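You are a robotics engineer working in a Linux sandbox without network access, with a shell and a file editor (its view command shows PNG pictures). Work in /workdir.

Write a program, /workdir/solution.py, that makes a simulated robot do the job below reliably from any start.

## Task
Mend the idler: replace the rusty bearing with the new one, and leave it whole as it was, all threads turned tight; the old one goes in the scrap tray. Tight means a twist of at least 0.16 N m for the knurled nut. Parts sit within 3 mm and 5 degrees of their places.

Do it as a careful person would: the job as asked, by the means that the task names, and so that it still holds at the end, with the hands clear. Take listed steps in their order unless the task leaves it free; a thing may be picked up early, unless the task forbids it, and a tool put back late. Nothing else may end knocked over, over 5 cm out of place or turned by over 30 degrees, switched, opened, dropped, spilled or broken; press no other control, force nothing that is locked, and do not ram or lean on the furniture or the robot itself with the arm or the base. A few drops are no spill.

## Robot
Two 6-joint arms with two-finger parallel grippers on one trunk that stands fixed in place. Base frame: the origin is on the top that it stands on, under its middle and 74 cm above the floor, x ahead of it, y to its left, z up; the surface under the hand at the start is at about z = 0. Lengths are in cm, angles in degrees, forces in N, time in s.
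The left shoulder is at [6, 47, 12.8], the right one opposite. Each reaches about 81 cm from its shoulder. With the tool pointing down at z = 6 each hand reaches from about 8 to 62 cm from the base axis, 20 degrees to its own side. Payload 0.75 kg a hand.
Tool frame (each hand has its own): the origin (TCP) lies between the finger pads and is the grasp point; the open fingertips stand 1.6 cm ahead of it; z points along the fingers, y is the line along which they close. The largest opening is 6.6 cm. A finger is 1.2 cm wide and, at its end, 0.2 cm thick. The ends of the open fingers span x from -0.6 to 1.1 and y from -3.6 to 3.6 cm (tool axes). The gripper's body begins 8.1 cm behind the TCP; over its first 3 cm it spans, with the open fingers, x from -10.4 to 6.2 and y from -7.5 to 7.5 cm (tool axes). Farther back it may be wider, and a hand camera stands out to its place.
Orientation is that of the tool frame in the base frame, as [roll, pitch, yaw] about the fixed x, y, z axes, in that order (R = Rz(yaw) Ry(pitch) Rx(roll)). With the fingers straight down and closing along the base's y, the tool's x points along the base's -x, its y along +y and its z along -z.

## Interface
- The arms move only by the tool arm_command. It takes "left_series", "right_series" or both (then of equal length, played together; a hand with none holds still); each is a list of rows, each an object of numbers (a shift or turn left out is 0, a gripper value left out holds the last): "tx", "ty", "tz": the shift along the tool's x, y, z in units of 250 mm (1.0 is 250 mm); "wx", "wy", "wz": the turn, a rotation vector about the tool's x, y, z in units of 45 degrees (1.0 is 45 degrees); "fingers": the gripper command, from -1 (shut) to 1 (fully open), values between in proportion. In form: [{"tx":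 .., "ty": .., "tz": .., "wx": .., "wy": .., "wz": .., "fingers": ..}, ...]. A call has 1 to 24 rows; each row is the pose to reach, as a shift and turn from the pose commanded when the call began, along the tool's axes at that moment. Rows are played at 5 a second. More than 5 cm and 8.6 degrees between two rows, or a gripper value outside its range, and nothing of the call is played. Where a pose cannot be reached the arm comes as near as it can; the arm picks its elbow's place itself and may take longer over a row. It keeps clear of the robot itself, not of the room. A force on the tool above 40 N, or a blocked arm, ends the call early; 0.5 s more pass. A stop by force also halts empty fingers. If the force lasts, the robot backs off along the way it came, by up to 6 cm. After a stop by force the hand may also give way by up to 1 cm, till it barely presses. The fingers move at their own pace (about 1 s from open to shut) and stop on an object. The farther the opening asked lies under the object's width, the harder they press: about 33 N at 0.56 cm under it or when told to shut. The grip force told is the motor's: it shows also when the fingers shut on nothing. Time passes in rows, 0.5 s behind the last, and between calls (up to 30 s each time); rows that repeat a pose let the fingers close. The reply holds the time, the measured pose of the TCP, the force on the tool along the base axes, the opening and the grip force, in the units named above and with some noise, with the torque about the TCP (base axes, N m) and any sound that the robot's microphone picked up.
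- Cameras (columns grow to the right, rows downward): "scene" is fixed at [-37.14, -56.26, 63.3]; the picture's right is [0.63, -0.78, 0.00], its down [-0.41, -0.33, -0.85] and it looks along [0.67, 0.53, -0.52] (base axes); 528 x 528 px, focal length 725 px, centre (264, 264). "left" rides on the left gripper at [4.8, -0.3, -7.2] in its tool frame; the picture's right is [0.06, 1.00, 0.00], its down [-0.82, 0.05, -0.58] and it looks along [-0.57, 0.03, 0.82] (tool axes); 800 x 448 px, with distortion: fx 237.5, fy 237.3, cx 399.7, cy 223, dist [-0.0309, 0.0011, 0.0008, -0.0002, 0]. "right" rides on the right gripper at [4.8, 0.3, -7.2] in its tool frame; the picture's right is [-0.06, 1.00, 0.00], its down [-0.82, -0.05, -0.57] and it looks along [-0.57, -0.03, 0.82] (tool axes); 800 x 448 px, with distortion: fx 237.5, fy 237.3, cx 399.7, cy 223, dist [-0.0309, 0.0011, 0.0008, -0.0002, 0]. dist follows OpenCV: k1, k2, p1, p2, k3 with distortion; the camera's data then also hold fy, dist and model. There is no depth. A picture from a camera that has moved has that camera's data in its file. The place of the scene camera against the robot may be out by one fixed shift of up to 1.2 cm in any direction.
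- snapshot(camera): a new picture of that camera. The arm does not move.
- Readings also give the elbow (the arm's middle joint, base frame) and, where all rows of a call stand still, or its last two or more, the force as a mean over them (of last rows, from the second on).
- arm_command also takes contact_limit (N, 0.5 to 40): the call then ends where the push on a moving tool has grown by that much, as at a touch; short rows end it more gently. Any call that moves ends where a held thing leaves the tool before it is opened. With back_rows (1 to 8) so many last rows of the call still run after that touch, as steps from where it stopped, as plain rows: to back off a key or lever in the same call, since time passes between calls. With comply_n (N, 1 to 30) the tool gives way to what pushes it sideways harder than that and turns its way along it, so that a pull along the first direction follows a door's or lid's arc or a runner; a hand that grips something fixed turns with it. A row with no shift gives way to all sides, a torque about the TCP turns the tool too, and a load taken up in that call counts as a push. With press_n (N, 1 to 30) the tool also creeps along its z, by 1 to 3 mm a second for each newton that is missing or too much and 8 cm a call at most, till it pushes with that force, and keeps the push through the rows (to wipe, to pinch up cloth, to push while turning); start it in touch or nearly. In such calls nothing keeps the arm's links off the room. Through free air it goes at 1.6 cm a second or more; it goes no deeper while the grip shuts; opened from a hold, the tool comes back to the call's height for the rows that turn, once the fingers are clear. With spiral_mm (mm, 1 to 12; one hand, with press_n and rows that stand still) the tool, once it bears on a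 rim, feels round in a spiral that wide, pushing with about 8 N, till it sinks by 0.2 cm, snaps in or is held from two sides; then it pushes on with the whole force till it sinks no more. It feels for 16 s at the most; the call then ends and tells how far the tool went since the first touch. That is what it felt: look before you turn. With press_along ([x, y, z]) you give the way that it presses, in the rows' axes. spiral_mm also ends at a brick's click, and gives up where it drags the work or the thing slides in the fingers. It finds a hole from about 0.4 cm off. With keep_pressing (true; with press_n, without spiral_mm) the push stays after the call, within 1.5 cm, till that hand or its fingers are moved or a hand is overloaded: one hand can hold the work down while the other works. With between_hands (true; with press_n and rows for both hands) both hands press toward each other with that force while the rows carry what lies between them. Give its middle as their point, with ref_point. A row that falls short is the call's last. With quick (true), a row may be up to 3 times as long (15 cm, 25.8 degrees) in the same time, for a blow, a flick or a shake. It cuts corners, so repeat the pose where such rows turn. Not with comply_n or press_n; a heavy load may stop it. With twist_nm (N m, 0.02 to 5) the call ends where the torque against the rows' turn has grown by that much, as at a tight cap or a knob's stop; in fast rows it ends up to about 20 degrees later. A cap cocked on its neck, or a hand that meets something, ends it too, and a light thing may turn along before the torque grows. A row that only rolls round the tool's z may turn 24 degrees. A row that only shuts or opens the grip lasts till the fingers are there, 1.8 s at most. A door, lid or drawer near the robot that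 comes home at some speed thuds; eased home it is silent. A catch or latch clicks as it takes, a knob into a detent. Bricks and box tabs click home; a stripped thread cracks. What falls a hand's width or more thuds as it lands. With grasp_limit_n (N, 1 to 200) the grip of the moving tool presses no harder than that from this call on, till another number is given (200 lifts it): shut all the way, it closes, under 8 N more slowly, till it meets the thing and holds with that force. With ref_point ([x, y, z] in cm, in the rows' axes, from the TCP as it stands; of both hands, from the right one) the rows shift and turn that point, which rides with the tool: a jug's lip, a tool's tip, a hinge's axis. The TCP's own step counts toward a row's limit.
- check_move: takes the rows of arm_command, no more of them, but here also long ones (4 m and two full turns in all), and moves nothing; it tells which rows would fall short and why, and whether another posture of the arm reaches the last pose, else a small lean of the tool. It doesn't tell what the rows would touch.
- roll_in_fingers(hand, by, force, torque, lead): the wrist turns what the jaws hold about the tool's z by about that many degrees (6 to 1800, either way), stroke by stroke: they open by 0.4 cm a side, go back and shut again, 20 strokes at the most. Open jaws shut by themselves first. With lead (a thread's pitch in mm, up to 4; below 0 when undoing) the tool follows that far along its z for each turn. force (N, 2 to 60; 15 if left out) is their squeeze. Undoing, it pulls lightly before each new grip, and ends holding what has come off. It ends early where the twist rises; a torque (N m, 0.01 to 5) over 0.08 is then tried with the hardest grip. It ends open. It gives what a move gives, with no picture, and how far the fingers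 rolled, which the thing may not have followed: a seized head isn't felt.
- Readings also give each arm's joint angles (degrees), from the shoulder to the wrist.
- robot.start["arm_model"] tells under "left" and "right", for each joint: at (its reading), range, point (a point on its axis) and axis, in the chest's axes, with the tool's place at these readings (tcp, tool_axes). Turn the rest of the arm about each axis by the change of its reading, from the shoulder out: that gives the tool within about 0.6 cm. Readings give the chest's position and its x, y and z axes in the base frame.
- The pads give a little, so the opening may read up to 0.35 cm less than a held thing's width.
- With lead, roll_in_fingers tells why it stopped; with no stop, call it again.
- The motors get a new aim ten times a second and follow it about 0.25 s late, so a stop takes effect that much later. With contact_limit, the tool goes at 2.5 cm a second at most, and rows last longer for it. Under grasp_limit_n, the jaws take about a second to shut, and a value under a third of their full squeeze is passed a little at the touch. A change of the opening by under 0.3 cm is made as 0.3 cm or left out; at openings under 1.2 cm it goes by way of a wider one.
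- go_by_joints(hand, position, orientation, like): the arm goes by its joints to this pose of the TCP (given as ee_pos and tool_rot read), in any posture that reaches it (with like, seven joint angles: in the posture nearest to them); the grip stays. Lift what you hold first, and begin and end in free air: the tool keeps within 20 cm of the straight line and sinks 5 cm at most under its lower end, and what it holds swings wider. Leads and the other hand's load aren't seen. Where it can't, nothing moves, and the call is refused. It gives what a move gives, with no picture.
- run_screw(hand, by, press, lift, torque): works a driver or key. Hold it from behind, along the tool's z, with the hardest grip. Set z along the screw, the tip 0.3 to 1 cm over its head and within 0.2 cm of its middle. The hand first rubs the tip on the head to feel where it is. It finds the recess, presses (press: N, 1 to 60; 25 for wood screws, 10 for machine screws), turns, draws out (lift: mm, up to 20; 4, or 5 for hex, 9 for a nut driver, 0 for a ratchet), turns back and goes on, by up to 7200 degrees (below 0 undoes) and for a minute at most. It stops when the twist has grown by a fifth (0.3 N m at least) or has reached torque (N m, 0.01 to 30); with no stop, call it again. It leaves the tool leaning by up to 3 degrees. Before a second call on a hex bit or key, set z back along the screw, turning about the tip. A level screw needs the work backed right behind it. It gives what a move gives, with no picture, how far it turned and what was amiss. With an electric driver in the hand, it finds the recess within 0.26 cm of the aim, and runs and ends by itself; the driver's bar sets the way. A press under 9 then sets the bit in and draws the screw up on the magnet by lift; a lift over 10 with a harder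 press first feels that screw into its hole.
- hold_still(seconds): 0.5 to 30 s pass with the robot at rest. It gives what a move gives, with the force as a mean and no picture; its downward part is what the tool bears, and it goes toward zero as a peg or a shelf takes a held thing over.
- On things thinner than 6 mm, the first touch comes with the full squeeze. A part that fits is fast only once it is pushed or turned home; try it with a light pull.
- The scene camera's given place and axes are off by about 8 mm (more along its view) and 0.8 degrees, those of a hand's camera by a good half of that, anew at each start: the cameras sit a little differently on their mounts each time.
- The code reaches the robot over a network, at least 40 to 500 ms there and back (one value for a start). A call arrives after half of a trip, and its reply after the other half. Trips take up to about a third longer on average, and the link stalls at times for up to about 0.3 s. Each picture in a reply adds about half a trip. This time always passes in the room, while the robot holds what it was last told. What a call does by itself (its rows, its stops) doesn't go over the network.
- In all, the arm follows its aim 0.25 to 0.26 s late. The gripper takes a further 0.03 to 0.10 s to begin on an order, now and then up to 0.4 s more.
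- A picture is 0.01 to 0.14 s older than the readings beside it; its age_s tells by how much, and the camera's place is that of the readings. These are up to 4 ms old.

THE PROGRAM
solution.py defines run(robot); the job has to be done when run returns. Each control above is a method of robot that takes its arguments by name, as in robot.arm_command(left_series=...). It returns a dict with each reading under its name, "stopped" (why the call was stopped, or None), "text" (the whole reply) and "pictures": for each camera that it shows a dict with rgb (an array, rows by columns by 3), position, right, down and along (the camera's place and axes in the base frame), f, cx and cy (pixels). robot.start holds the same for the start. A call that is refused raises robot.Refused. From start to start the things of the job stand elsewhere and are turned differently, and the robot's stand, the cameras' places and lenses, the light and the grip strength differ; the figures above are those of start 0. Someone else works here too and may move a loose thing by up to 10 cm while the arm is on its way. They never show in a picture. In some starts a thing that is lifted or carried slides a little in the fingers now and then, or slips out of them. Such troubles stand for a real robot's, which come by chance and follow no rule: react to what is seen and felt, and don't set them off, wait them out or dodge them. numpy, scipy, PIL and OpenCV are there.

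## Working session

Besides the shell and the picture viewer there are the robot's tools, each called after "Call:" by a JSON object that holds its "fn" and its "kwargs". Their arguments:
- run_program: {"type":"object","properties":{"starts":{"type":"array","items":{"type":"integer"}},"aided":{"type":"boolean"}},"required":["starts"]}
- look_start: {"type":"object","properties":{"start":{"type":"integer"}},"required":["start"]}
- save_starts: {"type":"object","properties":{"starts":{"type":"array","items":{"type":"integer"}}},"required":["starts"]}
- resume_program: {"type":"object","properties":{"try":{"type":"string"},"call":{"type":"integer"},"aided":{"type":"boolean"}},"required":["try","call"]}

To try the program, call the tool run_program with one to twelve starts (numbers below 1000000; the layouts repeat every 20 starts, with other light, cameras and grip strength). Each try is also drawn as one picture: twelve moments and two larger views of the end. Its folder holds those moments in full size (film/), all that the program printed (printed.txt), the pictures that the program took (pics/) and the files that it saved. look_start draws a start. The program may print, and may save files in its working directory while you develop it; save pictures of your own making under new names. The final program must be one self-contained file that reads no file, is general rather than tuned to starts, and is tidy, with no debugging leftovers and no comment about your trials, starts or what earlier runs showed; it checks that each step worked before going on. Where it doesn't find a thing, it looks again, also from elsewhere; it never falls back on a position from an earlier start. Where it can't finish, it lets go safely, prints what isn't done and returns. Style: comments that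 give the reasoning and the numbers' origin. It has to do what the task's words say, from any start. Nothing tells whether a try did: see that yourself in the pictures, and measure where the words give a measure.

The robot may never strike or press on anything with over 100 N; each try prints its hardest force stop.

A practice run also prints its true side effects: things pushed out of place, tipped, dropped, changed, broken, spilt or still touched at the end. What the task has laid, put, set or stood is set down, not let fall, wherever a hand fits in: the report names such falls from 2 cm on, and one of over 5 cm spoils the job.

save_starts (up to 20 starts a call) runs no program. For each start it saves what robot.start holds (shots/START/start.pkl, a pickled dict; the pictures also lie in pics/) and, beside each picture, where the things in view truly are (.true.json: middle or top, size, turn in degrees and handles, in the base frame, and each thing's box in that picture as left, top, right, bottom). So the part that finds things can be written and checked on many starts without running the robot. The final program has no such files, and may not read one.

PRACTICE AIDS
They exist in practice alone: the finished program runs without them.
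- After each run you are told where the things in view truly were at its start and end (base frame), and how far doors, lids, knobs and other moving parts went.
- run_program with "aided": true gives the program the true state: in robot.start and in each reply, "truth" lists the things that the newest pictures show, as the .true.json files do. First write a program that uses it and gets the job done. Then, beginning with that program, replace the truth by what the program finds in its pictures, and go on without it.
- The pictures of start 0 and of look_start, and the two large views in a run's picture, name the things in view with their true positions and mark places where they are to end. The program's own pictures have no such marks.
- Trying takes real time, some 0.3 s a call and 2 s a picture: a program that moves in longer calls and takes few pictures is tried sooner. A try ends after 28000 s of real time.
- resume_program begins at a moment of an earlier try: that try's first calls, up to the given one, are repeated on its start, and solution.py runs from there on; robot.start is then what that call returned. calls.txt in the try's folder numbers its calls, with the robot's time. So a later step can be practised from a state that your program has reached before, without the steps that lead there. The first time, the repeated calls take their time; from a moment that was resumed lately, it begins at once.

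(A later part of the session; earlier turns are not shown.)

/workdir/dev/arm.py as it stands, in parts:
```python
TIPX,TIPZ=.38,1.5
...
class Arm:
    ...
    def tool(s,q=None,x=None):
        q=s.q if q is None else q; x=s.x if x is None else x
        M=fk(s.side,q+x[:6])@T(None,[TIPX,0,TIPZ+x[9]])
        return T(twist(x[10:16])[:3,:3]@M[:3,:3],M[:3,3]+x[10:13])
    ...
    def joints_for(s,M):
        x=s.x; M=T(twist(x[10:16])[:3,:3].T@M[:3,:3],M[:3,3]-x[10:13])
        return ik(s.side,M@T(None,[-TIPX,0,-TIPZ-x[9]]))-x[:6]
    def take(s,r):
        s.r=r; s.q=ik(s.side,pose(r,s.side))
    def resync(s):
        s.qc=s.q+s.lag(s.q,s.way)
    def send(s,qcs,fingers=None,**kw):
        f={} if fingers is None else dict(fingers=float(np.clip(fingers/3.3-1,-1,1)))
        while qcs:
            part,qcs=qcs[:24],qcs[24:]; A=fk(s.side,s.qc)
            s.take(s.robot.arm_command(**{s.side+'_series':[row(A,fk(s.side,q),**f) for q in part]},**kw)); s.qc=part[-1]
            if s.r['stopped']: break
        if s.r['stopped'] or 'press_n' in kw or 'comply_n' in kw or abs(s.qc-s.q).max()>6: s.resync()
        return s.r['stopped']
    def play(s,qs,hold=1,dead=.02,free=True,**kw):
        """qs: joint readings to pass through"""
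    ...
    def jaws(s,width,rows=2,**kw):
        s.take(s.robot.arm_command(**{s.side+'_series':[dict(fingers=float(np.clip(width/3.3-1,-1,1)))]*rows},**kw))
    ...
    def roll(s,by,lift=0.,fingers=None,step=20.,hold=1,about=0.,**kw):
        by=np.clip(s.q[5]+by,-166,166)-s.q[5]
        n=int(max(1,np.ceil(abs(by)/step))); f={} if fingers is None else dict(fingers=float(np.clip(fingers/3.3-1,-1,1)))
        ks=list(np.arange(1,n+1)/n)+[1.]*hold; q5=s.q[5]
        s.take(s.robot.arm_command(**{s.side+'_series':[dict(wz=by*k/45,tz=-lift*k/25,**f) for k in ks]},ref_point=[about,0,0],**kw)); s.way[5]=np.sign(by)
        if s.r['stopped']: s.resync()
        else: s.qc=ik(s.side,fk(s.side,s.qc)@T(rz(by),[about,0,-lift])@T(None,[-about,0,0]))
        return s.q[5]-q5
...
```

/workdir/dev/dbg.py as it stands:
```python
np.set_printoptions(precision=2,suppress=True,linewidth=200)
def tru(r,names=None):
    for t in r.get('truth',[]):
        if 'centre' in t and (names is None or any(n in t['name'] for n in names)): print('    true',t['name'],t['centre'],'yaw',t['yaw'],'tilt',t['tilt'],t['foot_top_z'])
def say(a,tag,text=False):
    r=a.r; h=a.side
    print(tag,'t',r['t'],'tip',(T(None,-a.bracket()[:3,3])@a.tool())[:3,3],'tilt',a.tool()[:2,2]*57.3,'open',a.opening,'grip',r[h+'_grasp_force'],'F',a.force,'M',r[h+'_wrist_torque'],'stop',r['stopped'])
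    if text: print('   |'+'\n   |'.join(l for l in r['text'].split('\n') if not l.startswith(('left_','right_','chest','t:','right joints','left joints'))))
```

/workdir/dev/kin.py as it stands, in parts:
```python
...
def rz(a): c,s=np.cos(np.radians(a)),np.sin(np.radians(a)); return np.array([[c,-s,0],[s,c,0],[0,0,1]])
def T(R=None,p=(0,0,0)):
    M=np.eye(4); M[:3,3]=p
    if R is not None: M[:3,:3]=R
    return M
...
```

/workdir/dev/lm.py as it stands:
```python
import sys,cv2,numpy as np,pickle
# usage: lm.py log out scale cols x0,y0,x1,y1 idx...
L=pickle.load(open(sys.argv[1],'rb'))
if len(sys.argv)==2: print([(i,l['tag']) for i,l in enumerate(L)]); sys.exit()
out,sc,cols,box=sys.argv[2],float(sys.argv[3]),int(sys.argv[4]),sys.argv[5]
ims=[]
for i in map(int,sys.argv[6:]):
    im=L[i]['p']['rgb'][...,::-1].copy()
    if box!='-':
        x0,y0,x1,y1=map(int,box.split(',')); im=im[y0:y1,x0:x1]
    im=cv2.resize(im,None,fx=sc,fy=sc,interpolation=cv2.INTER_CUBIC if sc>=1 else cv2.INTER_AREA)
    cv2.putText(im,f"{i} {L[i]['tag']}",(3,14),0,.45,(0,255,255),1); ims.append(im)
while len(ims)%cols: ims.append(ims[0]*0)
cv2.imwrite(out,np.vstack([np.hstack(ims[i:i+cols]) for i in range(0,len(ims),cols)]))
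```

```bash
cd /workdir && cut -c1-170 runs/011_start1/printed.txt | grep -v leaflet | head -110; python3 dev/lm.py runs/011_start1/log.pkl
```

```text
  fingers left 0.98 [ 4.55 -0.07 -7.17]
  locate left True 139 0.97 shift [ 0.67  0.17  0.2   0.84  0.99 -1.04]
  fingers left 0.98 [ 4.55 -0.08 -7.17]
  locate left True 116 0.87 shift [-0.12  0.08 -0.08 -0.06  0.23 -0.06]
  locate left True 137 0.99 shift [-0.27 -0.01  0.02  0.17  0.23  0.04]
  locate left True 131 1.0 shift [-0.02  0.14 -0.06  0.18  0.04 -0.07]
shut t 20.1 tip [-0.   -0.04 10.44] tilt [-0.05 -0.1 ] open 2.57 grip 33.0 F [ 1.53 -4.02  6.96] M [0.31, 0.15, -0.01] stop None
broken t 24.2 tip [ 0.08 -0.06 10.43] tilt [0.17 0.13] open 2.48 grip 33.2 F [0.5 1.8 4.3] M [-0.46, 0.09, -0.13] stop None
    true idler bracket [21.3, 5.1, 5.5] yaw -130.0 tilt 0 [0.0, 10.9]
    true knurled nut [21.3, 5.1, 10.9] yaw -96.0 tilt 0 [10.1, 11.6]
wound t 35.0 tip [ 0.05 -0.31 10.42] tilt [-0.57  0.06] open 3.98 grip 0.1 F [ 3.1 -9.7 -2.3] M [0.06, 0.1, 0.02] stop None
shut t 37.1 tip [ 0.13 -0.3  10.45] tilt [-0.51 -0.02] open 2.56 grip 15.9 F [ 3.68 -9.53 -0.72] M [0.23, 0.02, -0.02] stop None
rolled t 41.3 tip [-0.04 -0.37 10.61] tilt [-0.26 -0.28] open 2.52 grip 15.9 F [ 2.2 -4.1  0.3] M [-0.27, -0.22, -0.07] stop None
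    true idler bracket [21.3, 5.1, 5.5] yaw -130.0 tilt 0 [0.0, 10.9]
    true knurled nut [21.3, 5.1, 11.0] yaw -124.0 tilt 0 [10.2, 11.7]
wound t 51.0 tip [ 0.12 -0.29 10.51] tilt [-0.46 -0.11] open 4.02 grip 0.1 F [-0.4 -1.2  3.1] M [0.07, 0.1, 0.03] stop None
shut t 52.8 tip [ 0.16 -0.29 10.52] tilt [-0.31 -0.13] open 2.51 grip 15.5 F [-0.36  0.71  2.98] M [0.06, 0.1, 0.01] stop None
rolled t 57.0 tip [-0.   -0.35 10.61] tilt [-0.07 -0.06] open 2.51 grip 15.4 F [-0.3  0.4  9.4] M [-0.18, -0.16, -0.11] stop None
    true idler bracket [21.3, 5.1, 5.5] yaw -130.0 tilt 0 [0.0, 10.9]
    true knurled nut [21.3, 5.1, 11.1] yaw -155.0 tilt 0 [10.3, 11.8]
wound t 62.7 tip [ 0.23 -0.21 10.34] tilt [-0.02  0.33] open 4.01 grip 0.0 F [-1.5  7.  -0.2] M [-0.12, -0.01, 0.02] stop None
shut t 64.8 tip [ 0.09 -0.24 10.37] tilt [-0.17  0.35] open 2.56 grip 15.9 F [-1.98  4.09  1.08] M [0.21, 0.24, 0.0] stop None
rolled t 69.0 tip [-0.02 -0.28 10.41] tilt [-0.33  0.42] open 2.51 grip 15.6 F [ 0.2 -1.5  8. ] M [0.33, -0.03, -0.05] stop None
    true idler bracket [21.3, 5.1, 5.5] yaw -130.0 tilt 0 [0.0, 10.9]
    true knurled nut [21.3, 5.1, 11.2] yaw 167.0 tilt 0 [10.5, 12.0]
wound t 77.4 tip [ 0.21 -0.27 10.61] tilt [-0.07  0.04] open 4.01 grip 0.0 F [ 2.4 -7.1 -2. ] M [-0.3, -0.02, 0.0] stop None
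shut t 79.4 tip [ 0.17 -0.31 10.62] tilt [ 0.13 -0.07] open 2.52 grip 16.6 F [  2.9  -10.23  -0.36] M [-0.26, -0.06, 0.05] stop None
rolled t 83.7 tip [ 0.02 -0.38 10.73] tilt [ 0.23 -0.14] open 2.51 grip 15.7 F [  4.5 -13.3   1.4] M [0.02, -0.18, -0.04] stop None
    true idler bracket [21.3, 5.1, 5.5] yaw -130.0 tilt 0 [0.0, 10.9]
    true knurled nut [21.3, 5.1, 11.3] yaw 133.0 tilt 0 [10.6, 12.1]
wound t 90.8 tip [ 0.12 -0.29 10.56] tilt [-0.23 -0.07] open 4.01 grip 0.1 F [-1.   0.4  3.8] M [0.15, -0.04, 0.03] stop None
shut t 93.1 tip [ 0.08 -0.27 10.43] tilt [-0.34  0.1 ] open 2.57 grip 15.2 F [-0.6   2.18  2.58] M [0.16, 0.19, 0.0] stop None
rolled t 97.3 tip [-0.05 -0.3  10.47] tilt [-0.48  0.22] open 2.51 grip 15.7 F [-1.2  5.2  5.1] M [0.02, -0.1, -0.05] stop None
    true idler bracket [21.3, 5.1, 5.5] yaw -130.0 tilt 0 [0.0, 10.9]
    true knurled nut [21.3, 5.1, 11.4] yaw 96.0 tilt 0 [10.7, 12.2]
wound t 105.5 tip [ 0.14 -0.28 10.54] tilt [-0.18 -0.31] open 4.01 grip 0.1 F [  4.3 -12.1  -1. ] M [0.27, 0.05, -0.01] stop None
shut t 107.6 tip [ 0.11 -0.25 10.56] tilt [-0.25 -0.23] open 2.56 grip 15.0 F [ 1.89 -5.53 -0.77] M [-0.27, -0.22, -0.01] stop None
rolled t 111.8 tip [-0.04 -0.34 10.63] tilt [-0.14 -0.28] open 2.5 grip 15.9 F [ 2.7 -7.2  0.1] M [-0.2, -0.29, -0.07] stop None
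    true idler bracket [21.3, 5.1, 5.5] yaw -130.0 tilt 0 [0.0, 10.9]
    true knurled nut [21.3, 5.1, 11.5] yaw 59.0 tilt 0 [10.8, 12.3]
   pull 1 t 113.1 tip [-0.05 -0.25 10.66] tilt [-0.28 -0.08] open 2.51 grip 16.3 F [ -2.5   6.2 -16.2] M [-0.3, -0.21, -0.04] stop None
   pull 2 t 114.1 tip [-0.01 -0.25 10.71] tilt [-0.17 -0.17] open 2.51 grip 15.9 F [ -3.7   9.2 -18.5] M [-0.32, -0.08, -0.04] stop None
   pull 3 t 115.2 tip [-0.01 -0.25 10.71] tilt [-0.07 -0.06] open 2.5 grip 16.2 F [ -0.2   5.5 -15.5] M [-0.36, -0.03, -0.03] stop None
   pull 4 t 116.2 tip [-0.01 -0.25 10.71] tilt [-0.07 -0.06] open 2.5 grip 15.7 F [ -1.7   3.4 -16.2] M [-0.4, -0.09, -0.01] stop None
    true idler bracket [21.3, 5.1, 5.5] yaw -130.0 tilt 0 [0.0, 10.9]
    true knurled nut [21.3, 5.1, 11.5] yaw 59.0 tilt 0 [10.8, 12.3]
wound t 125.6 tip [ 0.11 -0.29 10.38] tilt [-0.43 -0.33] open 4.0 grip 0.1 F [-1.3  2.8  1.3] M [-0.06, -0.05, 0.02] stop None
shut t 127.9 tip [ 0.13 -0.28 10.38] tilt [-0.43 -0.34] open 2.54 grip 15.8 F [-0.77  2.48  2.55] M [0.12, -0.08, -0.01] stop None
rolled t 132.1 tip [-0.02 -0.38 10.39] tilt [-0.46 -0.4 ] open 2.5 grip 15.1 F [ 0.2 -1.8  6.1] M [-0.24, -0.13, -0.03] stop None
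    true idler bracket [21.3, 5.1, 5.5] yaw -130.0 tilt 0 [0.0, 10.9]
    true knurled nut [21.3, 5.1, 11.6] yaw 24.0 tilt 1 [10.8, 12.4]
   pull 1 t 133.4 tip [-0.02 -0.39 10.63] tilt [-0.46 -0.18] open 2.5 grip 15.8 F [-0.3  0.  -8.6] M [-0.22, -0.1, -0.03] stop None
   pull 2 t 134.5 tip [-0.05 -0.43 10.63] tilt [-0.43 -0.58] open 2.5 grip 15.8 F [ 2.3 -7.5 -2. ] M [-0.22, -0.17, -0.01] stop None
   pull 3 t 135.5 tip [ 0.06 -0.39 10.73] tilt [-0.25 -0.37] open 2.5 grip 15.9 F [-3.4  9.3 -2.3] M [-0.07, 0.06, 0.01] stop None
   pull 4 t 136.5 tip [-0.02 -0.42 10.79] tilt [-0.55 -0.29] open 2.5 grip 15.7 F [-5.3 13.7 -4.6] M [-0.23, -0.15, -0.01] stop None
    true idler bracket [21.3, 5.1, 5.5] yaw -130.0 tilt 0 [0.0, 10.9]
    true knurled nut [21.3, 5.0, 12.0] yaw 24.0 tilt 1 [11.2, 12.8]
None None
   lower 0.62 t 152.9 tip [-12.57  14.8    0.73] tilt [ 0.11 -0.32] open 2.5 grip 15.9 F [-1.   9.5  0.1] M [0.21, 0.04, 0.03] stop None
   lower 0.47 t 153.9 tip [-12.59  14.9    0.57] tilt [ 0.08 -0.22] open 2.5 grip 15.8 F [-0.1 -1.4  5.1] M [0.23, 0.03, 0.05] stop None
   lower 0.32 t 154.9 tip [-12.6   14.98   0.41] tilt [ 0.09 -0.22] open 2.5 grip 16.1 F [-1.  -1.7  6.3] M [0.26, 0.09, 0.06] stop None
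   lower 0.17 t 156.0 tip [-12.59  14.81   0.3 ] tilt [ 0.05 -0.13] open 2.5 grip 15.5 F [-0.6  9.8  0.8] M [0.12, -0.01, -0.04] stop None
   lower 0.02 t 157.0 tip [-12.57  14.88   0.13] tilt [ 0.02 -0.04] open 2.5 grip 16.1 F [-1.3 -1.6  3.8] M [0.06, 0.04, 0.06] stop None
   lower -0.13 t 158.1 tip [-12.53  14.95   0.04] tilt [-0.01  0.06] open 2.5 grip 15.7 F [-1.4 -1.7  5.6] M [0.27, 0.02, -0.01] stop None
   lower -0.28 t 159.1 tip [-12.57  14.91  -0.17] tilt [-0.02  0.16] open 2.5 grip 15.7 F [ 0.5 -1.1  5.5] M [0.25, 0.05, 0.02] stop None
   lower -0.43 t 160.3 tip [-12.57  14.9   -0.2 ] tilt [ 0.02 -0.25] open 2.5 grip 15.6 F [ 1.1  3.2 12.9] M [0.05, -0.1, 0.15] stop None
    true knurled nut [8.7, 19.6, 0.8] yaw -141.0 tilt 0 [0.0, 1.5]
at pulley t 175.3 tip [-0.01 -0.    7.99] tilt [ 0.18 -0.1 ] open 4.5 grip 0.1 F [ 0.9 -2.5  4.7] M [0.24, 0.18, 0.0] stop None
shut t 177.2 tip [-0.05  0.06  7.81] tilt [0.05 0.28] open 3.34 grip 32.9 F [-0.69  3.21  2.38] M [-0.27, 0.04, -0.02] stop None
lift t 179.3 tip [0.01 0.05 8.15] tilt [-0.12  0.52] open 3.34 grip 33.6 F [  0.4  -1.6 -10. ] M [-0.08, -0.15, -0.06] stop None
lifted t 181.6 tip [-0.    0.06  9.22] tilt [-0.27  0.89] open 3.34 grip 33.9 F [  0.2  -3.1 -13.9] M [-0.36, -0.2, -0.04] stop None
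lifted t 184.4 tip [ 0.03  0.06 11.36] tilt [-0.39  1.17] open 3.34 grip 33.3 F [  0.8  -2.6 -12.2] M [-0.38, -0.19, 0.03] stop None
lifted t 187.1 tip [-0.03  0.   13.51] tilt [-0.21  0.91] open 3.34 grip 33.1 F [ 1.7 -5.2 -9.3] M [-0.17, -0.1, 0.01] stop None
lifted t 189.7 tip [-0.05  0.04 15.61] tilt [-0.34  0.98] open 3.34 grip 33.0 F [ 2.6 -8.6 -6.2] M [0.22, 0.11, 0.03] stop None
  locate left False 80 0.52 shift None
  locate left False 80 0.52 shift None
    true idler bracket [21.3, 5.1, 5.5] yaw -130.0 tilt 0 [0.0, 10.9]
    true step pulley [21.3, 5.1, 14.2] yaw -130.0 tilt 0 [11.7, 16.7]
    true flanged bush [21.3, 5.1, 16.2] yaw -130.0 tilt 0 [14.9, 17.5]
    true end washer [21.3, 5.1, 17.6] yaw -130.0 tilt 0 [17.5, 17.8]
None
it found no way there; nothing moved
None None
   lower 4.64 t 211.7 tip [-4.52 20.97  4.66] tilt [0.03 0.14] open 3.34 grip 32.9 F [-1.   1.1 -1.3] M [-0.24, -0.15, -0.03] stop None
   lower 4.49 t 212.8 tip [-4.52 20.88  4.56] tilt [-0.16 -0.25] open 3.34 grip 32.8 F [ 0.2 -0.6  1.7] M [0.28, 0.05, -0.02] stop None
   lower 4.34 t 213.8 tip [-4.5  20.9   4.35] tilt [-0.06 -0.21] open 3.34 grip 32.8 F [ 0.4 -0.3  1.5] M [0.2, 0.17, 0.01] stop None
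   lower 4.19 t 214.8 tip [-4.48 20.85  4.25] tilt [-0.09 -0.11] open 3.34 grip 33.1 F [1.1 0.1 1.6] M [0.21, 0.17, 0.0] stop None
   lower 4.04 t 215.9 tip [-4.48 20.84  4.09] tilt [-0.02 -0.3 ] open 3.34 grip 33.1 F [ 0.1 -0.3  2.1] M [0.2, 0.14, 0.07] stop None
   lower 3.89 t 216.9 tip [-4.48 20.83  3.96] tilt [ 0.12 -0.36] open 3.34 grip 32.8 F [-0.4 -1.4  3.6] M [0.33, 0.15, 0.01] stop None
   lower 3.74 t 217.9 tip [-4.46 20.78  3.9 ] tilt [ 0.15 -0.45] open 3.34 grip 33.4 F [ 0.5 -1.8  5.3] M [0.31, 0.14, -0.01] stop None
   lower 3.59 t 219.0 tip [-4.45 20.78  3.9 ] tilt [ 0.15 -0.45] open 3.34 grip 33.1 F [-0.9  2.4 12.9] M [0.34, 0.32, -0.02] stop None
    true step pulley [17.0, 25.9, 2.5] yaw -130.0 tilt 0 [0.0, 5.0]
    true end washer [17.0, 25.8, 6.0] yaw -131.0 tilt 0 [5.8, 6.1]
at rusty t 241.8 tip [0.03 0.04 2.98] tilt [ 0.08 -0.22] open 4.34 grip 0.0 F [ 2.2 -5.  -4.8] M [-0.05, 0.07, 0.03] stop None
shut t 243.7 tip [-0.01  0.03  2.98] tilt [ 0.17 -0.19] open 2.87 grip 33.6 F [ 1.03 -6.15 -1.05] M [0.22, -0.12, 0.06] stop None
lift t 245.3 tip [-0.12  0.32  3.05] tilt [-0.32  0.62] open 2.87 grip 32.6 F [ -3.9   9.3 -14.2] M [-0.31, -0.24, -0.06] stop None
lifted t 247.7 tip [-0.19  0.58  3.84] tilt [-0.58  2.23] open 2.87 grip 32.7 F [ -1.    6.6 -23.2] M [-0.37, -0.17, -0.03] stop None
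lifted t 251.0 tip [-0.29  0.66  4.95] tilt [-1.37  3.53] open 2.86 grip 33.2 F [ -0.2  -2.5 -26.4] M [-0.34, -0.19, -0.04] stop None
lifted t 254.8 tip [-0.15  0.63  6.44] tilt [-1.53  4.76] open 2.86 grip 33.0 F [  8.9 -27.3 -19.1] M [0.32, -0.08, -0.01] stop None
lifted t 256.4 tip [-0.26  0.66  6.54] tilt [-1.99  4.9 ] open 2.86 grip 33.6 F [-2.   1.5 -5. ] M [-0.3, -0.23, 0.03] stop stopped in row 5 (left hand): the arm was bloc
  locate left False 40 0.38 shift None
  locate left True 98 1.0 shift [-0.66  0.04 -0.04 -0.03 -0.01  0.39]
    true idler bracket [21.1, 5.7, 5.5] yaw -130.0 tilt 0 [0.0, 10.9]
    true step pulley [17.0, 25.9, 2.5] yaw -130.0 tilt 0 [0.0, 5.0]
    true flanged bush [17.0, 25.9, 4.5] yaw -130.0 tilt 0 [3.2, 5.8]
    true end washer [17.0, 25.8, 6.0] yaw -131.0 tilt 0 [5.8, 6.1]
    true rusty bearing [21.1, 5.7, 6.9] yaw -130.0 tilt 4 [6.2, 7.5]
None stopped in row 5 (left hand): the force on the tool passed its limit at 40 N (the readings are from after the stop); the commanded pose is now the measured one
   lower 1.98 t 265.8 tip [-19.58  16.11   2.14] tilt [ 0.66 -0.38] open 2.26 grip 33.2 F [11.1 10.3 -6.2] M [-0.55, 0.04, 0.04] stop None
   lower 1.83 t 266.8 tip [-19.59  16.12   2.14] tilt [ 0.66 -0.38] open 2.26 grip 33.3 F [ 7.4 -1.7 13.8] M [0.32, 0.0, 0.07] stop None
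[(0, 'above nut'), (1, 'at nut'), (2, 'shut nut'), (3, 'broken'), (4, 'wound'), (5, 'rolled'), (6, 'wound'), (7, 'rolled'), (8, 'wound'), (9, 'rolled'), (10, 'wound'), (11, 'rolled'), (12, 'wound'), (13, 'rolled'), (14, 'wound'), (15, 'rolled'), (16, 'pulled'), (17, 'wound'), (18, 'rolled'), (19, 'pulled'), (20, 'nut held'), (21, 'nut over table'), (22, 'nut parked'), (23, 'nut from above'), (24, 'before pulley'), (25, 'near pulley'), (26, 'at pulley'), (27, 'shut pulley'), (28, 'pulley held'), (29, 'under'), (30, 'pulley over table'), (31, 'pulley parked'), (32, 'pulley from above'), (33, 'before rusty'), (34, 'near rusty'), (35, 'at rusty'), (36, 'shut rusty'), (37, 'rusty held'), (38, 'rusty over table'), (39, 'rusty parked'), (40, 'rusty from above'), (41, 'bare'), (42, 'bare'), (43, 'bare'), (44, 'bare')]
```

```bash
cd /workdir && python3 dev/lm.py runs/011_start1/log.pkl tmp/a.png 1.7 3 270,60,530,320 29 28 31 34 36 37
```

```text
(no output)
```

View /workdir/tmp/a.png

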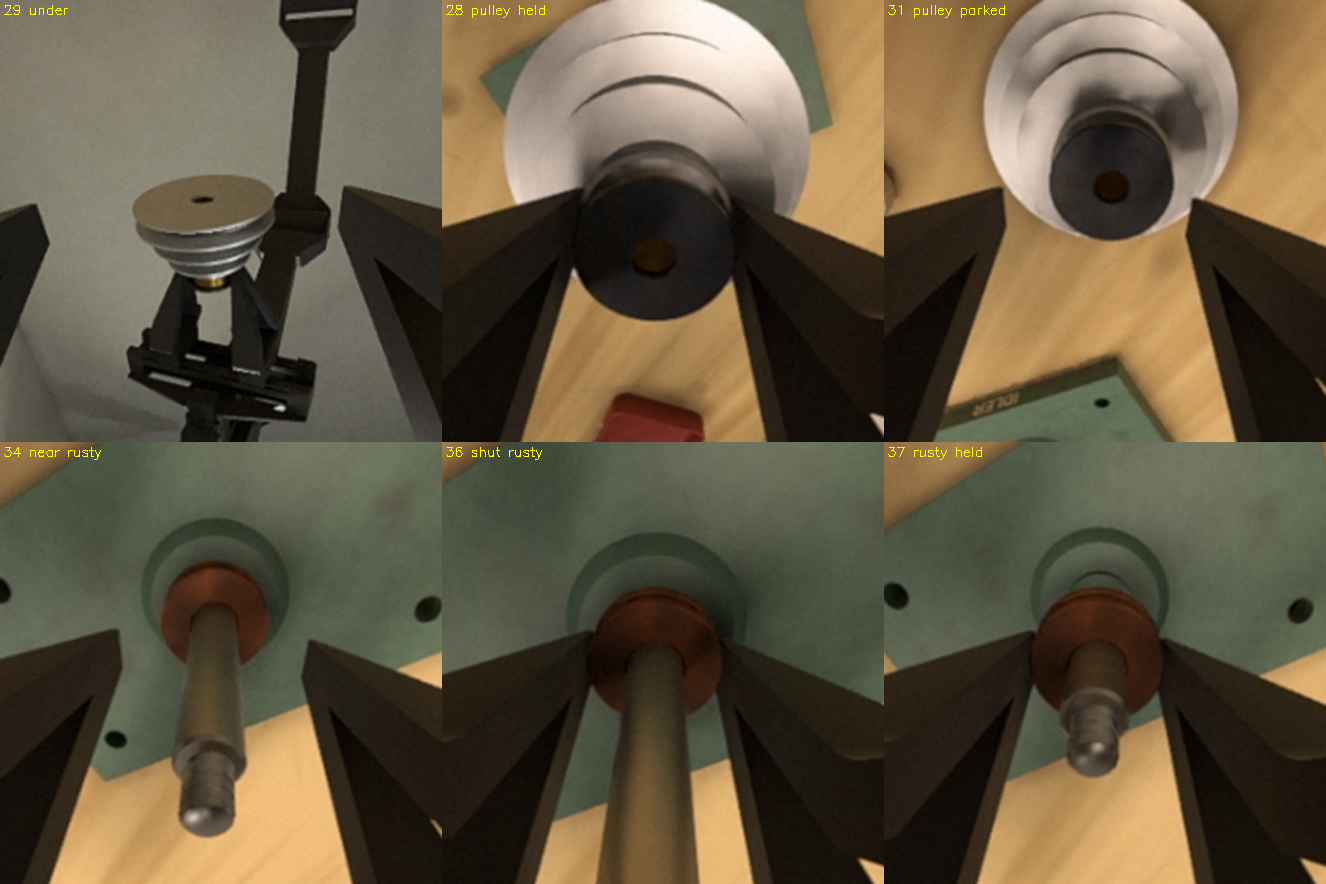

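```bash
cd /workdir && grep -n -A6 "241.8" runs/011_start1/calls.txt; cat > dev/exp8.py <<'EOF'
def run(robot):
    h='left'; a=Arm.__new__(Arm); a.robot,a.side=robot,h; a.take(robot.start); a.x=np.zeros(19); a.way=np.array([0,1,1,0,0,0.]); a.resync()
    A=a.tool(); a.B=T(None,A[:3,3])
    a.jaws(0,3,grasp_limit_n=20); say(a,'shut'); A=a.tool()
    for k in range(1,31):
        z=min(.1*k,a.tool()[2,3]-A[2,3]+.4)
        q=a.joints_for(A@T(None,[0,0,-z])); d=q-a.q
        qc=a.qc+np.clip(d,-.5,.5)*.9
        a.send([qc,qc,qc]); say(a,'up %.1f'%z); print('      lag',a.qc-a.q)
        if k%5==0: tru(robot.snapshot(camera='left'),['rusty','brack'])
EOF
cat dev/kin.py dev/vis.py dev/arm.py dev/dbg.py dev/exp8.py > solution.py
```

```text
155:155 241.8 s arm_command
156-156 241.9 s snapshot
157-157 243.7 s arm_command
158-158 243.9 s snapshot
159-159 245.3 s arm_command
160-160 247.7 s arm_command
161-161 251.0 s arm_command
```

Call:
{"fn": "resume_program", "kwargs": {"try": "011_start1", "call": 155, "aided": true}}

```text
start 1: the program ran to its end; ended at 282 s after 37 calls; force stops 0; side effects: id bracket is still touched; picture: runs/012_start1/film.png
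truly, at the start (base frame, cm): idler bracket middle [21.3, 5.1, 5.5], turned -130.0 degrees; new bearing middle [40.4, 29.0, 1.5], turned -142.0 degrees; step pulley middle [21.3, 5.1, 6.4], turned -130.0 degrees; flanged bush middle [21.3, 5.1, 8.4], turned -130.0 degrees; end washer middle [21.3, 5.1, 9.9], turned -130.0 degrees; knurled nut middle [21.3, 5.1, 10.9], turned -130.0 degrees; scrap top [32.1, -24.5, 0.4], turned -89.0 degrees; scrap tray middle [32.1, -24.5, 1.3], turned -89.0 degrees; pulley leaflet middle [55.7, -0.7, 13.3], turned -97.0 degrees; spares board middle [42.7, 35.7, 0.8], turned -86.0 degrees
truly, at the end (base frame, cm): idler bracket middle [21.3, 5.2, 5.5], turned -131.0 degrees; new bearing middle [40.4, 29.0, 1.5], turned -142.0 degrees; step pulley middle [16.6, 25.7, 2.5], turned -130.0 degrees; flanged bush middle [16.6, 25.7, 4.5], turned -130.0 degrees; end washer middle [16.6, 25.7, 6.0], turned -131.0 degrees; knurled nut middle [8.7, 19.6, 0.8], turned -141.0 degrees; rusty bearing middle [21.3, 5.2, 3.4], turned -139.0 degrees; scrap top [32.1, -24.5, 0.4], turned -89.0 degrees; scrap tray middle [32.1, -24.5, 1.3], turned -89.0 degrees; pulley leaflet middle [55.7, -0.7, 13.3], turned -97.0 degrees; spares board middle [42.7, 35.7, 0.8], turned -86.0 degrees
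-0.1   0.09  0.27] tilt [ 1.61 -0.73] open 2.87 grip 18.2 F [  4.31 -12.08  -9.97] M [-0.24, -0.21, -0.02] stop None
      lag [-0.03 -2.38  0.12 -0.33  0.02  0.02]
    true idler bracket [21.3, 5.2, 5.5] yaw -131.0 tilt 0 [0.0, 10.9]
    true rusty bearing [21.3, 5.2, 3.4] yaw -133.0 tilt 1 [2.8, 4.0]
up 0.7 t 270.2 tip [-0.1   0.09  0.27] tilt [ 1.61 -0.73] open 2.87 grip 18.1 F [  7.22 -17.68 -11.8 ] M [0.17, 0.02, 0.0] stop None
      lag [-0.06 -2.83  0.13 -0.33  0.03 -0.11]
up 0.7 t 271.5 tip [-0.11  0.1   0.3 ] tilt [ 1.65 -0.82] open 2.87 grip 18.2 F [  8.43 -21.15 -14.83] M [0.11, 0.06, 0.03] stop None
      lag [-0.09 -3.18  0.04 -0.34  0.13  0.09]
up 0.7 t 272.7 tip [-0.13  0.13  0.38] tilt [ 1.52 -0.76] open 2.86 grip 18.0 F [  5.29 -12.62 -18.49] M [-0.33, -0.21, 0.04] stop None
      lag [-0.15 -3.51 -0.   -0.23  0.04  0.05]
up 0.8 t 274.4 tip [-0.05 -0.12  2.31] tilt [ 2.52 -2.85] open 1.18 grip 20.6 F [ 2.88 -6.29 -8.23] M [-0.05, -0.21, -0.05] stop stopped in row 3 (left hand): the held thing left the tool; the commanded pose is now the measured one
      lag [ 0.   -0.12  0.08  0.    0.    0.  ]
up 2.5 t 275.6 tip [-0.04 -0.12  2.3 ] tilt [ 2.42 -2.88] open 1.18 grip 20.5 F [-1.93  5.9  -0.04] M [-0.14, -0.06, -0.07] stop None
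      lag [-0.04  0.32 -0.37 -0.09  0.46 -0.13]
    true idler bracket [21.3, 5.2, 5.5] yaw -131.0 tilt 0 [0.0, 10.9]
    true rusty bearing [21.3, 5.2, 3.4] yaw -139.0 tilt 2 [2.8, 4.1]
up 2.6 t 277.0 tip [-0.04 -0.11  2.3 ] tilt [ 2.3  -2.51] open 1.18 grip 20.6 F [-3.95 12.21  0.02] M [-0.39, -0.18, -0.12] stop None
      lag [-0.08  0.53 -0.42 -0.19  0.35 -0.26]
up 2.7 t 278.3 tip [-0.04 -0.11  2.29] tilt [ 2.08 -2.15] open 1.18 grip 20.0 F [-4.43 14.63  0.01] M [-0.32, -0.12, -0.1] stop None
      lag [-0.17  0.51 -0.44 -0.18  0.24 -0.4 ]
up 2.7 t 279.5 tip [-0.04 -0.12  2.29] tilt [ 2.02 -1.96] open 1.18 grip 20.9 F [-2.92 14.97  0.09] M [-0.38, -0.07, -0.07] stop None
      lag [-0.25  0.37 -0.67 -0.19  0.42 -0.43]
up 2.7 t 280.8 tip [-0.04 -0.11  2.29] tilt [ 1.87 -1.48] open 1.18 grip 20.1 F [-3.46 15.52 -1.71] M [-0.38, -0.15, -0.07] stop None
      lag [-0.34 -0.06 -0.61 -0.2   0.16 -0.4 ]
up 2.7 t 282.0 tip [-0.05 -0.08  2.29] tilt [ 1.81 -1.29] open 1.18 grip 20.3 F [-2.46 13.99 -6.59] M [-0.46, -0.25, -0.09] stop None
      lag [-0.42 -0.54 -0.57 -0.21  0.35 -0.17]
    true idler bracket [21.3, 5.2, 5.5] yaw -131.0 tilt 0 [0.0, 10.9]
    true rusty bearing [21.3, 5.2, 3.4] yaw -139.0 tilt 2 [2.8, 4.1]
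```

```bash
cd /workdir && cut -c1-170 runs/012_start1/printed.txt | head -58 | sed 's/stop None//' | paste - - | cut -c1-230
```

```text
shut t 243.4 tip [-0.09  0.    0.01] tilt [ 1.77 -1.2 ] open 2.89 grip 19.4 F [ 0.71 -5.06 -1.96] M [0.0, -0.08, 0.04] 	up 0.1 t 244.7 tip [-0.09  0.01  0.01] tilt [ 1.77 -1.2 ] open 2.89 grip 19.2 F [ 0.15 -6.87 -0.62] M [-0.11, 
      lag [ 0.15 -0.12 -0.09 -0.12  0.17  0.1 ]	up 0.2 t 245.9 tip [-0.09  0.01  0.01] tilt [ 1.67 -1.24] open 2.89 grip 19.3 F [ 0.42 -5.91 -1.5 ] M [-0.24, -0.19, 0.04] 
      lag [ 0.09 -0.27 -0.23 -0.    0.46 -0.1 ]	up 0.3 t 247.1 tip [-0.09  0.02  0.02] tilt [ 1.64 -1.14] open 2.89 grip 18.5 F [-0.29 -1.6  -8.71] M [-0.45, -0.18, 0.0] 
      lag [ 0.03 -0.52 -0.36  0.1   0.74 -0.29]	up 0.4 t 248.3 tip [-0.12  0.15  0.06] tilt [ 1.52 -0.76] open 2.89 grip 18.9 F [ -0.54  -1.   -10.39] M [-0.41, -0.2, 0.01] 
      lag [-0.04 -0.84 -0.47  0.2   0.69 -0.39]	up 0.5 t 249.6 tip [-0.13  0.21  0.09] tilt [ 1.64 -0.5 ] open 2.88 grip 18.8 F [  0.1   -1.74 -11.89] M [-0.34, 0.03, 0.03] 
      lag [-0.02 -1.21 -0.55  0.07  0.49 -0.22]	    true idler bracket [21.3, 5.3, 5.5] yaw -131.0 tilt 0 [0.0, 10.9]
    true rusty bearing [21.3, 5.3, 3.4] yaw -131.0 tilt 0 [2.8, 3.9]	up 0.5 t 251.0 tip [-0.13  0.21  0.09] tilt [ 1.74 -0.47] open 2.88 grip 19.0 F [ 2.11 -7.   -9.77] M [0.13, 0.12, 0.06] 
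      lag [ 0.03 -1.61 -0.66 -0.15  0.36  0.01]	up 0.5 t 252.2 tip [-0.13  0.21  0.1 ] tilt [ 1.74 -0.47] open 2.88 grip 19.0 F [  2.78  -8.18 -12.48] M [0.16, -0.04, -0.01] 
      lag [ 0.07 -2.   -0.76 -0.36  0.21  0.23]	up 0.5 t 253.5 tip [-0.12  0.21  0.11] tilt [ 1.55 -0.53] open 2.88 grip 18.6 F [  3.13  -9.27 -13.77] M [0.25, -0.02, -0.01] 
      lag [ 0.01 -2.39 -0.84 -0.34  0.05  0.46]	up 0.5 t 254.7 tip [-0.13  0.21  0.12] tilt [ 1.55 -0.54] open 2.88 grip 18.0 F [  3.26  -9.12 -14.76] M [0.28, -0.06, 0.05] 
      lag [-0.02 -2.78 -0.94 -0.35 -0.09  0.49]	up 0.5 t 255.9 tip [-0.08  0.13  0.19] tilt [ 1.61 -0.73] open 2.88 grip 18.3 F [  0.95  -2.58 -17.42] M [-0.22, -0.08, 0.01] 
      lag [-0.09 -3.14 -0.96 -0.35 -0.14  0.41]	    true idler bracket [21.3, 5.2, 5.5] yaw -131.0 tilt 0 [0.0, 10.9]
    true rusty bearing [21.3, 5.2, 3.4] yaw -132.0 tilt 0 [2.8, 3.9]	up 0.6 t 257.3 tip [-0.08  0.12  0.21] tilt [ 1.71 -0.7 ] open 2.88 grip 18.7 F [  4.08 -10.6  -16.76] M [0.28, 0.16, 0.1] 
      lag [-0.12 -3.56 -0.99 -0.46 -0.14  0.34]	up 0.6 t 258.6 tip [-0.1   0.1   0.27] tilt [ 1.7 -0.7] open 2.87 grip 18.2 F [  4.14  -8.41 -25.05] M [-0.27, -0.17, 0.03] 
      lag [-0.11 -3.96 -0.96 -0.56 -0.22  0.19]	up 0.7 t 259.8 tip [-0.1   0.1   0.27] tilt [ 1.7 -0.7] open 2.87 grip 18.6 F [  5.61 -11.63 -26.98] M [-0.26, -0.03, -0.06] 
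      lag [-0.11 -4.41 -0.97 -0.66 -0.2   0.06]	up 0.7 t 261.1 tip [-0.1   0.1   0.27] tilt [ 1.61 -0.73] open 2.87 grip 17.8 F [  8.27 -19.78 -25.7 ] M [0.07, -0.1, -0.04] 
      lag [-0.15 -4.86 -0.98 -0.65 -0.18 -0.07]	up 0.7 t 262.4 tip [-0.1   0.1   0.26] tilt [ 1.52 -0.76] open 2.87 grip 18.4 F [  9.34 -22.5  -26.65] M [-0.24, -0.14, -0.02] stop stopped in row 3 (left hand): the arm 
      lag [ 0.   -0.12  0.08  0.    0.    0.  ]	    true idler bracket [21.3, 5.2, 5.5] yaw -131.0 tilt 0 [0.0, 10.9]
    true rusty bearing [21.3, 5.2, 3.4] yaw -133.0 tilt 1 [2.8, 4.0]	up 0.7 t 263.9 tip [-0.1   0.1   0.26] tilt [ 1.52 -0.76] open 2.87 grip 19.0 F [-0.66  3.05 -5.65] M [-0.15, -0.04, -0.04] 
      lag [-0.08 -0.57  0.07  0.1   0.01 -0.12]	up 0.7 t 265.1 tip [-0.1   0.09  0.26] tilt [ 1.61 -0.73] open 2.87 grip 18.7 F [ 1.47 -2.81 -4.04] M [-0.3, 0.02, -0.02] 
      lag [-0.11 -1.04  0.09  0.08  0.02 -0.14]	up 0.7 t 266.3 tip [-0.1   0.1   0.27] tilt [ 1.9  -0.63] open 2.87 grip 18.4 F [ 3.26 -7.04 -5.  ] M [-0.24, 0.12, -0.03] 
      lag [ 0.01 -1.48  0.1  -0.26  0.    0.22]	up 0.7 t 267.6 tip [-0.11  0.09  0.27] tilt [ 1.71 -0.7 ] open 2.87 grip 18.2 F [ 2.32 -6.19 -7.65] M [-0.22, -0.2, 0.06] 
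      lag [ 0.01 -1.92  0.1  -0.34  0.01  0.15]	up 0.7 t 268.8 tip [-0.1   0.09  0.27] tilt [ 1.61 -0.73] open 2.87 grip 18.2 F [  4.31 -12.08  -9.97] M [-0.24, -0.21, -0.02] 
      lag [-0.03 -2.38  0.12 -0.33  0.02  0.02]	    true idler bracket [21.3, 5.2, 5.5] yaw -131.0 tilt 0 [0.0, 10.9]
    true rusty bearing [21.3, 5.2, 3.4] yaw -133.0 tilt 1 [2.8, 4.0]	up 0.7 t 270.2 tip [-0.1   0.09  0.27] tilt [ 1.61 -0.73] open 2.87 grip 18.1 F [  7.22 -17.68 -11.8 ] M [0.17, 0.02, 0.0] 
      lag [-0.06 -2.83  0.13 -0.33  0.03 -0.11]	up 0.7 t 271.5 tip [-0.11  0.1   0.3 ] tilt [ 1.65 -0.82] open 2.87 grip 18.2 F [  8.43 -21.15 -14.83] M [0.11, 0.06, 0.03] 
      lag [-0.09 -3.18  0.04 -0.34  0.13  0.09]	up 0.7 t 272.7 tip [-0.13  0.13  0.38] tilt [ 1.52 -0.76] open 2.86 grip 18.0 F [  5.29 -12.62 -18.49] M [-0.33, -0.21, 0.04] 
      lag [-0.15 -3.51 -0.   -0.23  0.04  0.05]	up 0.8 t 274.4 tip [-0.05 -0.12  2.31] tilt [ 2.52 -2.85] open 1.18 grip 20.6 F [ 2.88 -6.29 -8.23] M [-0.05, -0.21, -0.05] stop stopped in row 3 (left hand): the held th
      lag [ 0.   -0.12  0.08  0.    0.    0.  ]	up 2.5 t 275.6 tip [-0.04 -0.12  2.3 ] tilt [ 2.42 -2.88] open 1.18 grip 20.5 F [-1.93  5.9  -0.04] M [-0.14, -0.06, -0.07] 
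```

```bash
cd /workdir && cat > dev/exp8.py <<'EOF'
def run(robot):
    h='left'; a=Arm.__new__(Arm); a.robot,a.side=robot,h; a.take(robot.start); a.x=np.zeros(19); a.way=np.array([0,1,1,0,0,0.]); a.resync()
    A=a.tool(); a.B=T(None,A[:3,3])
    a.jaws(0,3,grasp_limit_n=10); say(a,'shut'); A=a.tool()
    for k in range(1,13):
        z=min(.25*k,a.tool()[2,3]-A[2,3]+.5)
        G=lambda w,z:a.joints_for(A@T(rz(w),[0,0,-z]))
        a.play([G(w,z) for w in (7,14,7,0,-7,-14,-7,0)],free=False); say(a,'up %.1f'%z)
        if k%2==0: tru(robot.snapshot(camera='left'),['rusty'])
EOF
cat dev/kin.py dev/vis.py dev/arm.py dev/dbg.py dev/exp8.py > solution.py
```

```text
(no output)
```

Call:
{"fn": "resume_program", "kwargs": {"try": "011_start1", "call": 155, "aided": true}}

```text
start 1: the program ran to its end; ended at 274 s after 19 calls; force stops 0; side effects: id bracket is still touched; picture: runs/013_start1/film.png
truly, at the start (base frame, cm): idler bracket middle [21.3, 5.1, 5.5], turned -130.0 degrees; new bearing middle [40.4, 29.0, 1.5], turned -142.0 degrees; step pulley middle [21.3, 5.1, 6.4], turned -130.0 degrees; flanged bush middle [21.3, 5.1, 8.4], turned -130.0 degrees; end washer middle [21.3, 5.1, 9.9], turned -130.0 degrees; knurled nut middle [21.3, 5.1, 10.9], turned -130.0 degrees; scrap top [32.1, -24.5, 0.4], turned -89.0 degrees; scrap tray middle [32.1, -24.5, 1.3], turned -89.0 degrees; pulley leaflet middle [55.7, -0.7, 13.3], turned -97.0 degrees; spares board middle [42.7, 35.7, 0.8], turned -86.0 degrees
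truly, at the end (base frame, cm): idler bracket middle [21.3, 5.1, 5.5], turned -130.0 degrees; new bearing middle [40.4, 29.0, 1.5], turned -142.0 degrees; step pulley middle [16.6, 25.7, 2.5], turned -130.0 degrees; flanged bush middle [16.6, 25.7, 4.5], turned -130.0 degrees; end washer middle [16.6, 25.7, 6.0], turned -131.0 degrees; knurled nut middle [8.7, 19.6, 0.8], turned -141.0 degrees; rusty bearing middle [21.3, 5.1, 3.4], turned -132.0 degrees; scrap top [32.1, -24.5, 0.4], turned -89.0 degrees; scrap tray middle [32.1, -24.5, 1.3], turned -89.0 degrees; pulley leaflet middle [55.7, -0.7, 13.3], turned -97.0 degrees; spares board middle [42.7, 35.7, 0.8], turned -86.0 degrees
shut t 243.8 tip [-0.09  0.01  0.01] tilt [ 1.77 -1.2 ] open 2.92 grip 9.2 F [ 0.77 -4.65 -2.66] M [-0.01, -0.08, 0.04] stop None
up 0.2 t 245.6 tip [ 0.11 -0.5   2.29] tilt [ 2.79 -3.8 ] open 1.52 grip 0.1 F [-1.4  5.  -1. ] M [-0.21, -0.15, -0.05] stop stopped in row 4 (left hand): the held thing left the tool; the commanded pose is now the measured one
up 0.5 t 248.0 tip [ 0.   -0.18  0.82] tilt [ 1.64 -1.65] open 1.18 grip 10.7 F [-4.   8.7 17.6] M [0.11, 0.02, 0.21] stop None
    true rusty bearing [21.3, 5.1, 3.4] yaw -132.0 tilt 0 [2.8, 3.9]
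up 0.8 t 250.7 tip [-0.08 -0.03  0.83] tilt [ 1.81 -1.29] open 1.18 grip 11.0 F [-0.2 -1.1  0.3] M [-0.07, -0.06, 0.07] stop None
up 1.0 t 253.1 tip [-0.09  0.04  0.83] tilt [ 1.75 -1.09] open 1.18 grip 10.6 F [ 1.6 -4.1  0. ] M [0.16, 0.11, 0.09] stop None
    true rusty bearing [21.3, 5.1, 3.4] yaw -132.0 tilt 0 [2.8, 3.9]
up 1.2 t 255.7 tip [-0.17  0.28  0.84] tilt [ 1.46 -0.56] open 1.18 grip 11.1 F [-1.4  7.1 -0.2] M [-0.23, -0.18, 0.01] stop None
up 1.3 t 258.2 tip [-0.14  0.2   0.85] tilt [ 1.81 -0.65] open 1.18 grip 11.4 F [ 2.4 -5.2  0.2] M [0.15, 0.22, 0.1] stop None
    true rusty bearing [21.3, 5.1, 3.4] yaw -132.0 tilt 0 [2.8, 3.9]
up 1.3 t 260.8 tip [-0.16  0.27  0.79] tilt [ 1.37 -0.59] open 1.18 grip 11.3 F [-1.7  6.9 -0.5] M [-0.22, -0.1, 0.03] stop None
up 1.3 t 263.2 tip [-0.14  0.22  0.79] tilt [ 1.71 -0.68] open 1.18 grip 11.0 F [ 0.7 -3.2 -1.9] M [0.29, 0.04, 0.03] stop None
    true rusty bearing [21.3, 5.1, 3.4] yaw -132.0 tilt 0 [2.8, 3.9]
up 1.3 t 265.9 tip [-0.16  0.28  0.79] tilt [ 1.36 -0.59] open 1.18 grip 11.0 F [ 0.   0.7 -0.2] M [0.3, 0.15, 0.13] stop None
up 1.3 t 268.3 tip [-0.14  0.21  0.8 ] tilt [ 1.62 -0.71] open 1.18 grip 11.2 F [-0.3 -3.5  0.4] M [0.29, 0.04, 0.02] stop None
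    true rusty bearing [21.3, 5.1, 3.4] yaw -132.0 tilt 0 [2.8, 3.9]
up 1.3 t 270.9 tip [-0.17  0.29  0.79] tilt [ 1.36 -0.59] open 1.18 grip 11.1 F [-1.6  5.4 -0.2] M [-0.28, -0.11, 0.01] stop None
up 1.3 t 273.3 tip [-0.15  0.25  0.81] tilt [ 1.68 -0.6 ] open 1.18 grip 11.3 F [ 1.1 -3.7  0.6] M [0.37, 0.08, 0.01] stop None
    true rusty bearing [21.3, 5.1, 3.4] yaw -132.0 tilt 0 [2.8, 3.9]
```

```bash
cd /workdir && cat > dev/exp8.py <<'EOF'
def run(robot):
    h='left'; a=Arm.__new__(Arm); a.robot,a.side=robot,h; a.take(robot.start); a.x=np.zeros(19); a.way=np.array([0,-1,-1,0,0,0.]); a.resync()
    A=a.tool(); a.B=T(None,A[:3,3])
    a.jaws(0,3,grasp_limit_n=30); say(a,'shut'); A=a.tool()
    for w in (10,10,10,-10,-10,-10):
        a.roll(w,step=5,about=TIPX); say(a,'roll'); tru(robot.snapshot(camera='left'),['rusty'])
    for k in range(1,21):
        a.take(robot.arm_command(left_series=[dict(wz=w/45,tz=-.15*(i+1)/9/25) for i,w in enumerate((7,14,7,0,-7,-14,-7,0,0))],ref_point=[TIPX,0,0])); say(a,'up')
        if k%2==0: tru(robot.snapshot(camera='left'),['rusty'])
        if a.opening<2.5: break
EOF
cat dev/kin.py dev/vis.py dev/arm.py dev/dbg.py dev/exp8.py > solution.py
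```

```text
(no output)
```

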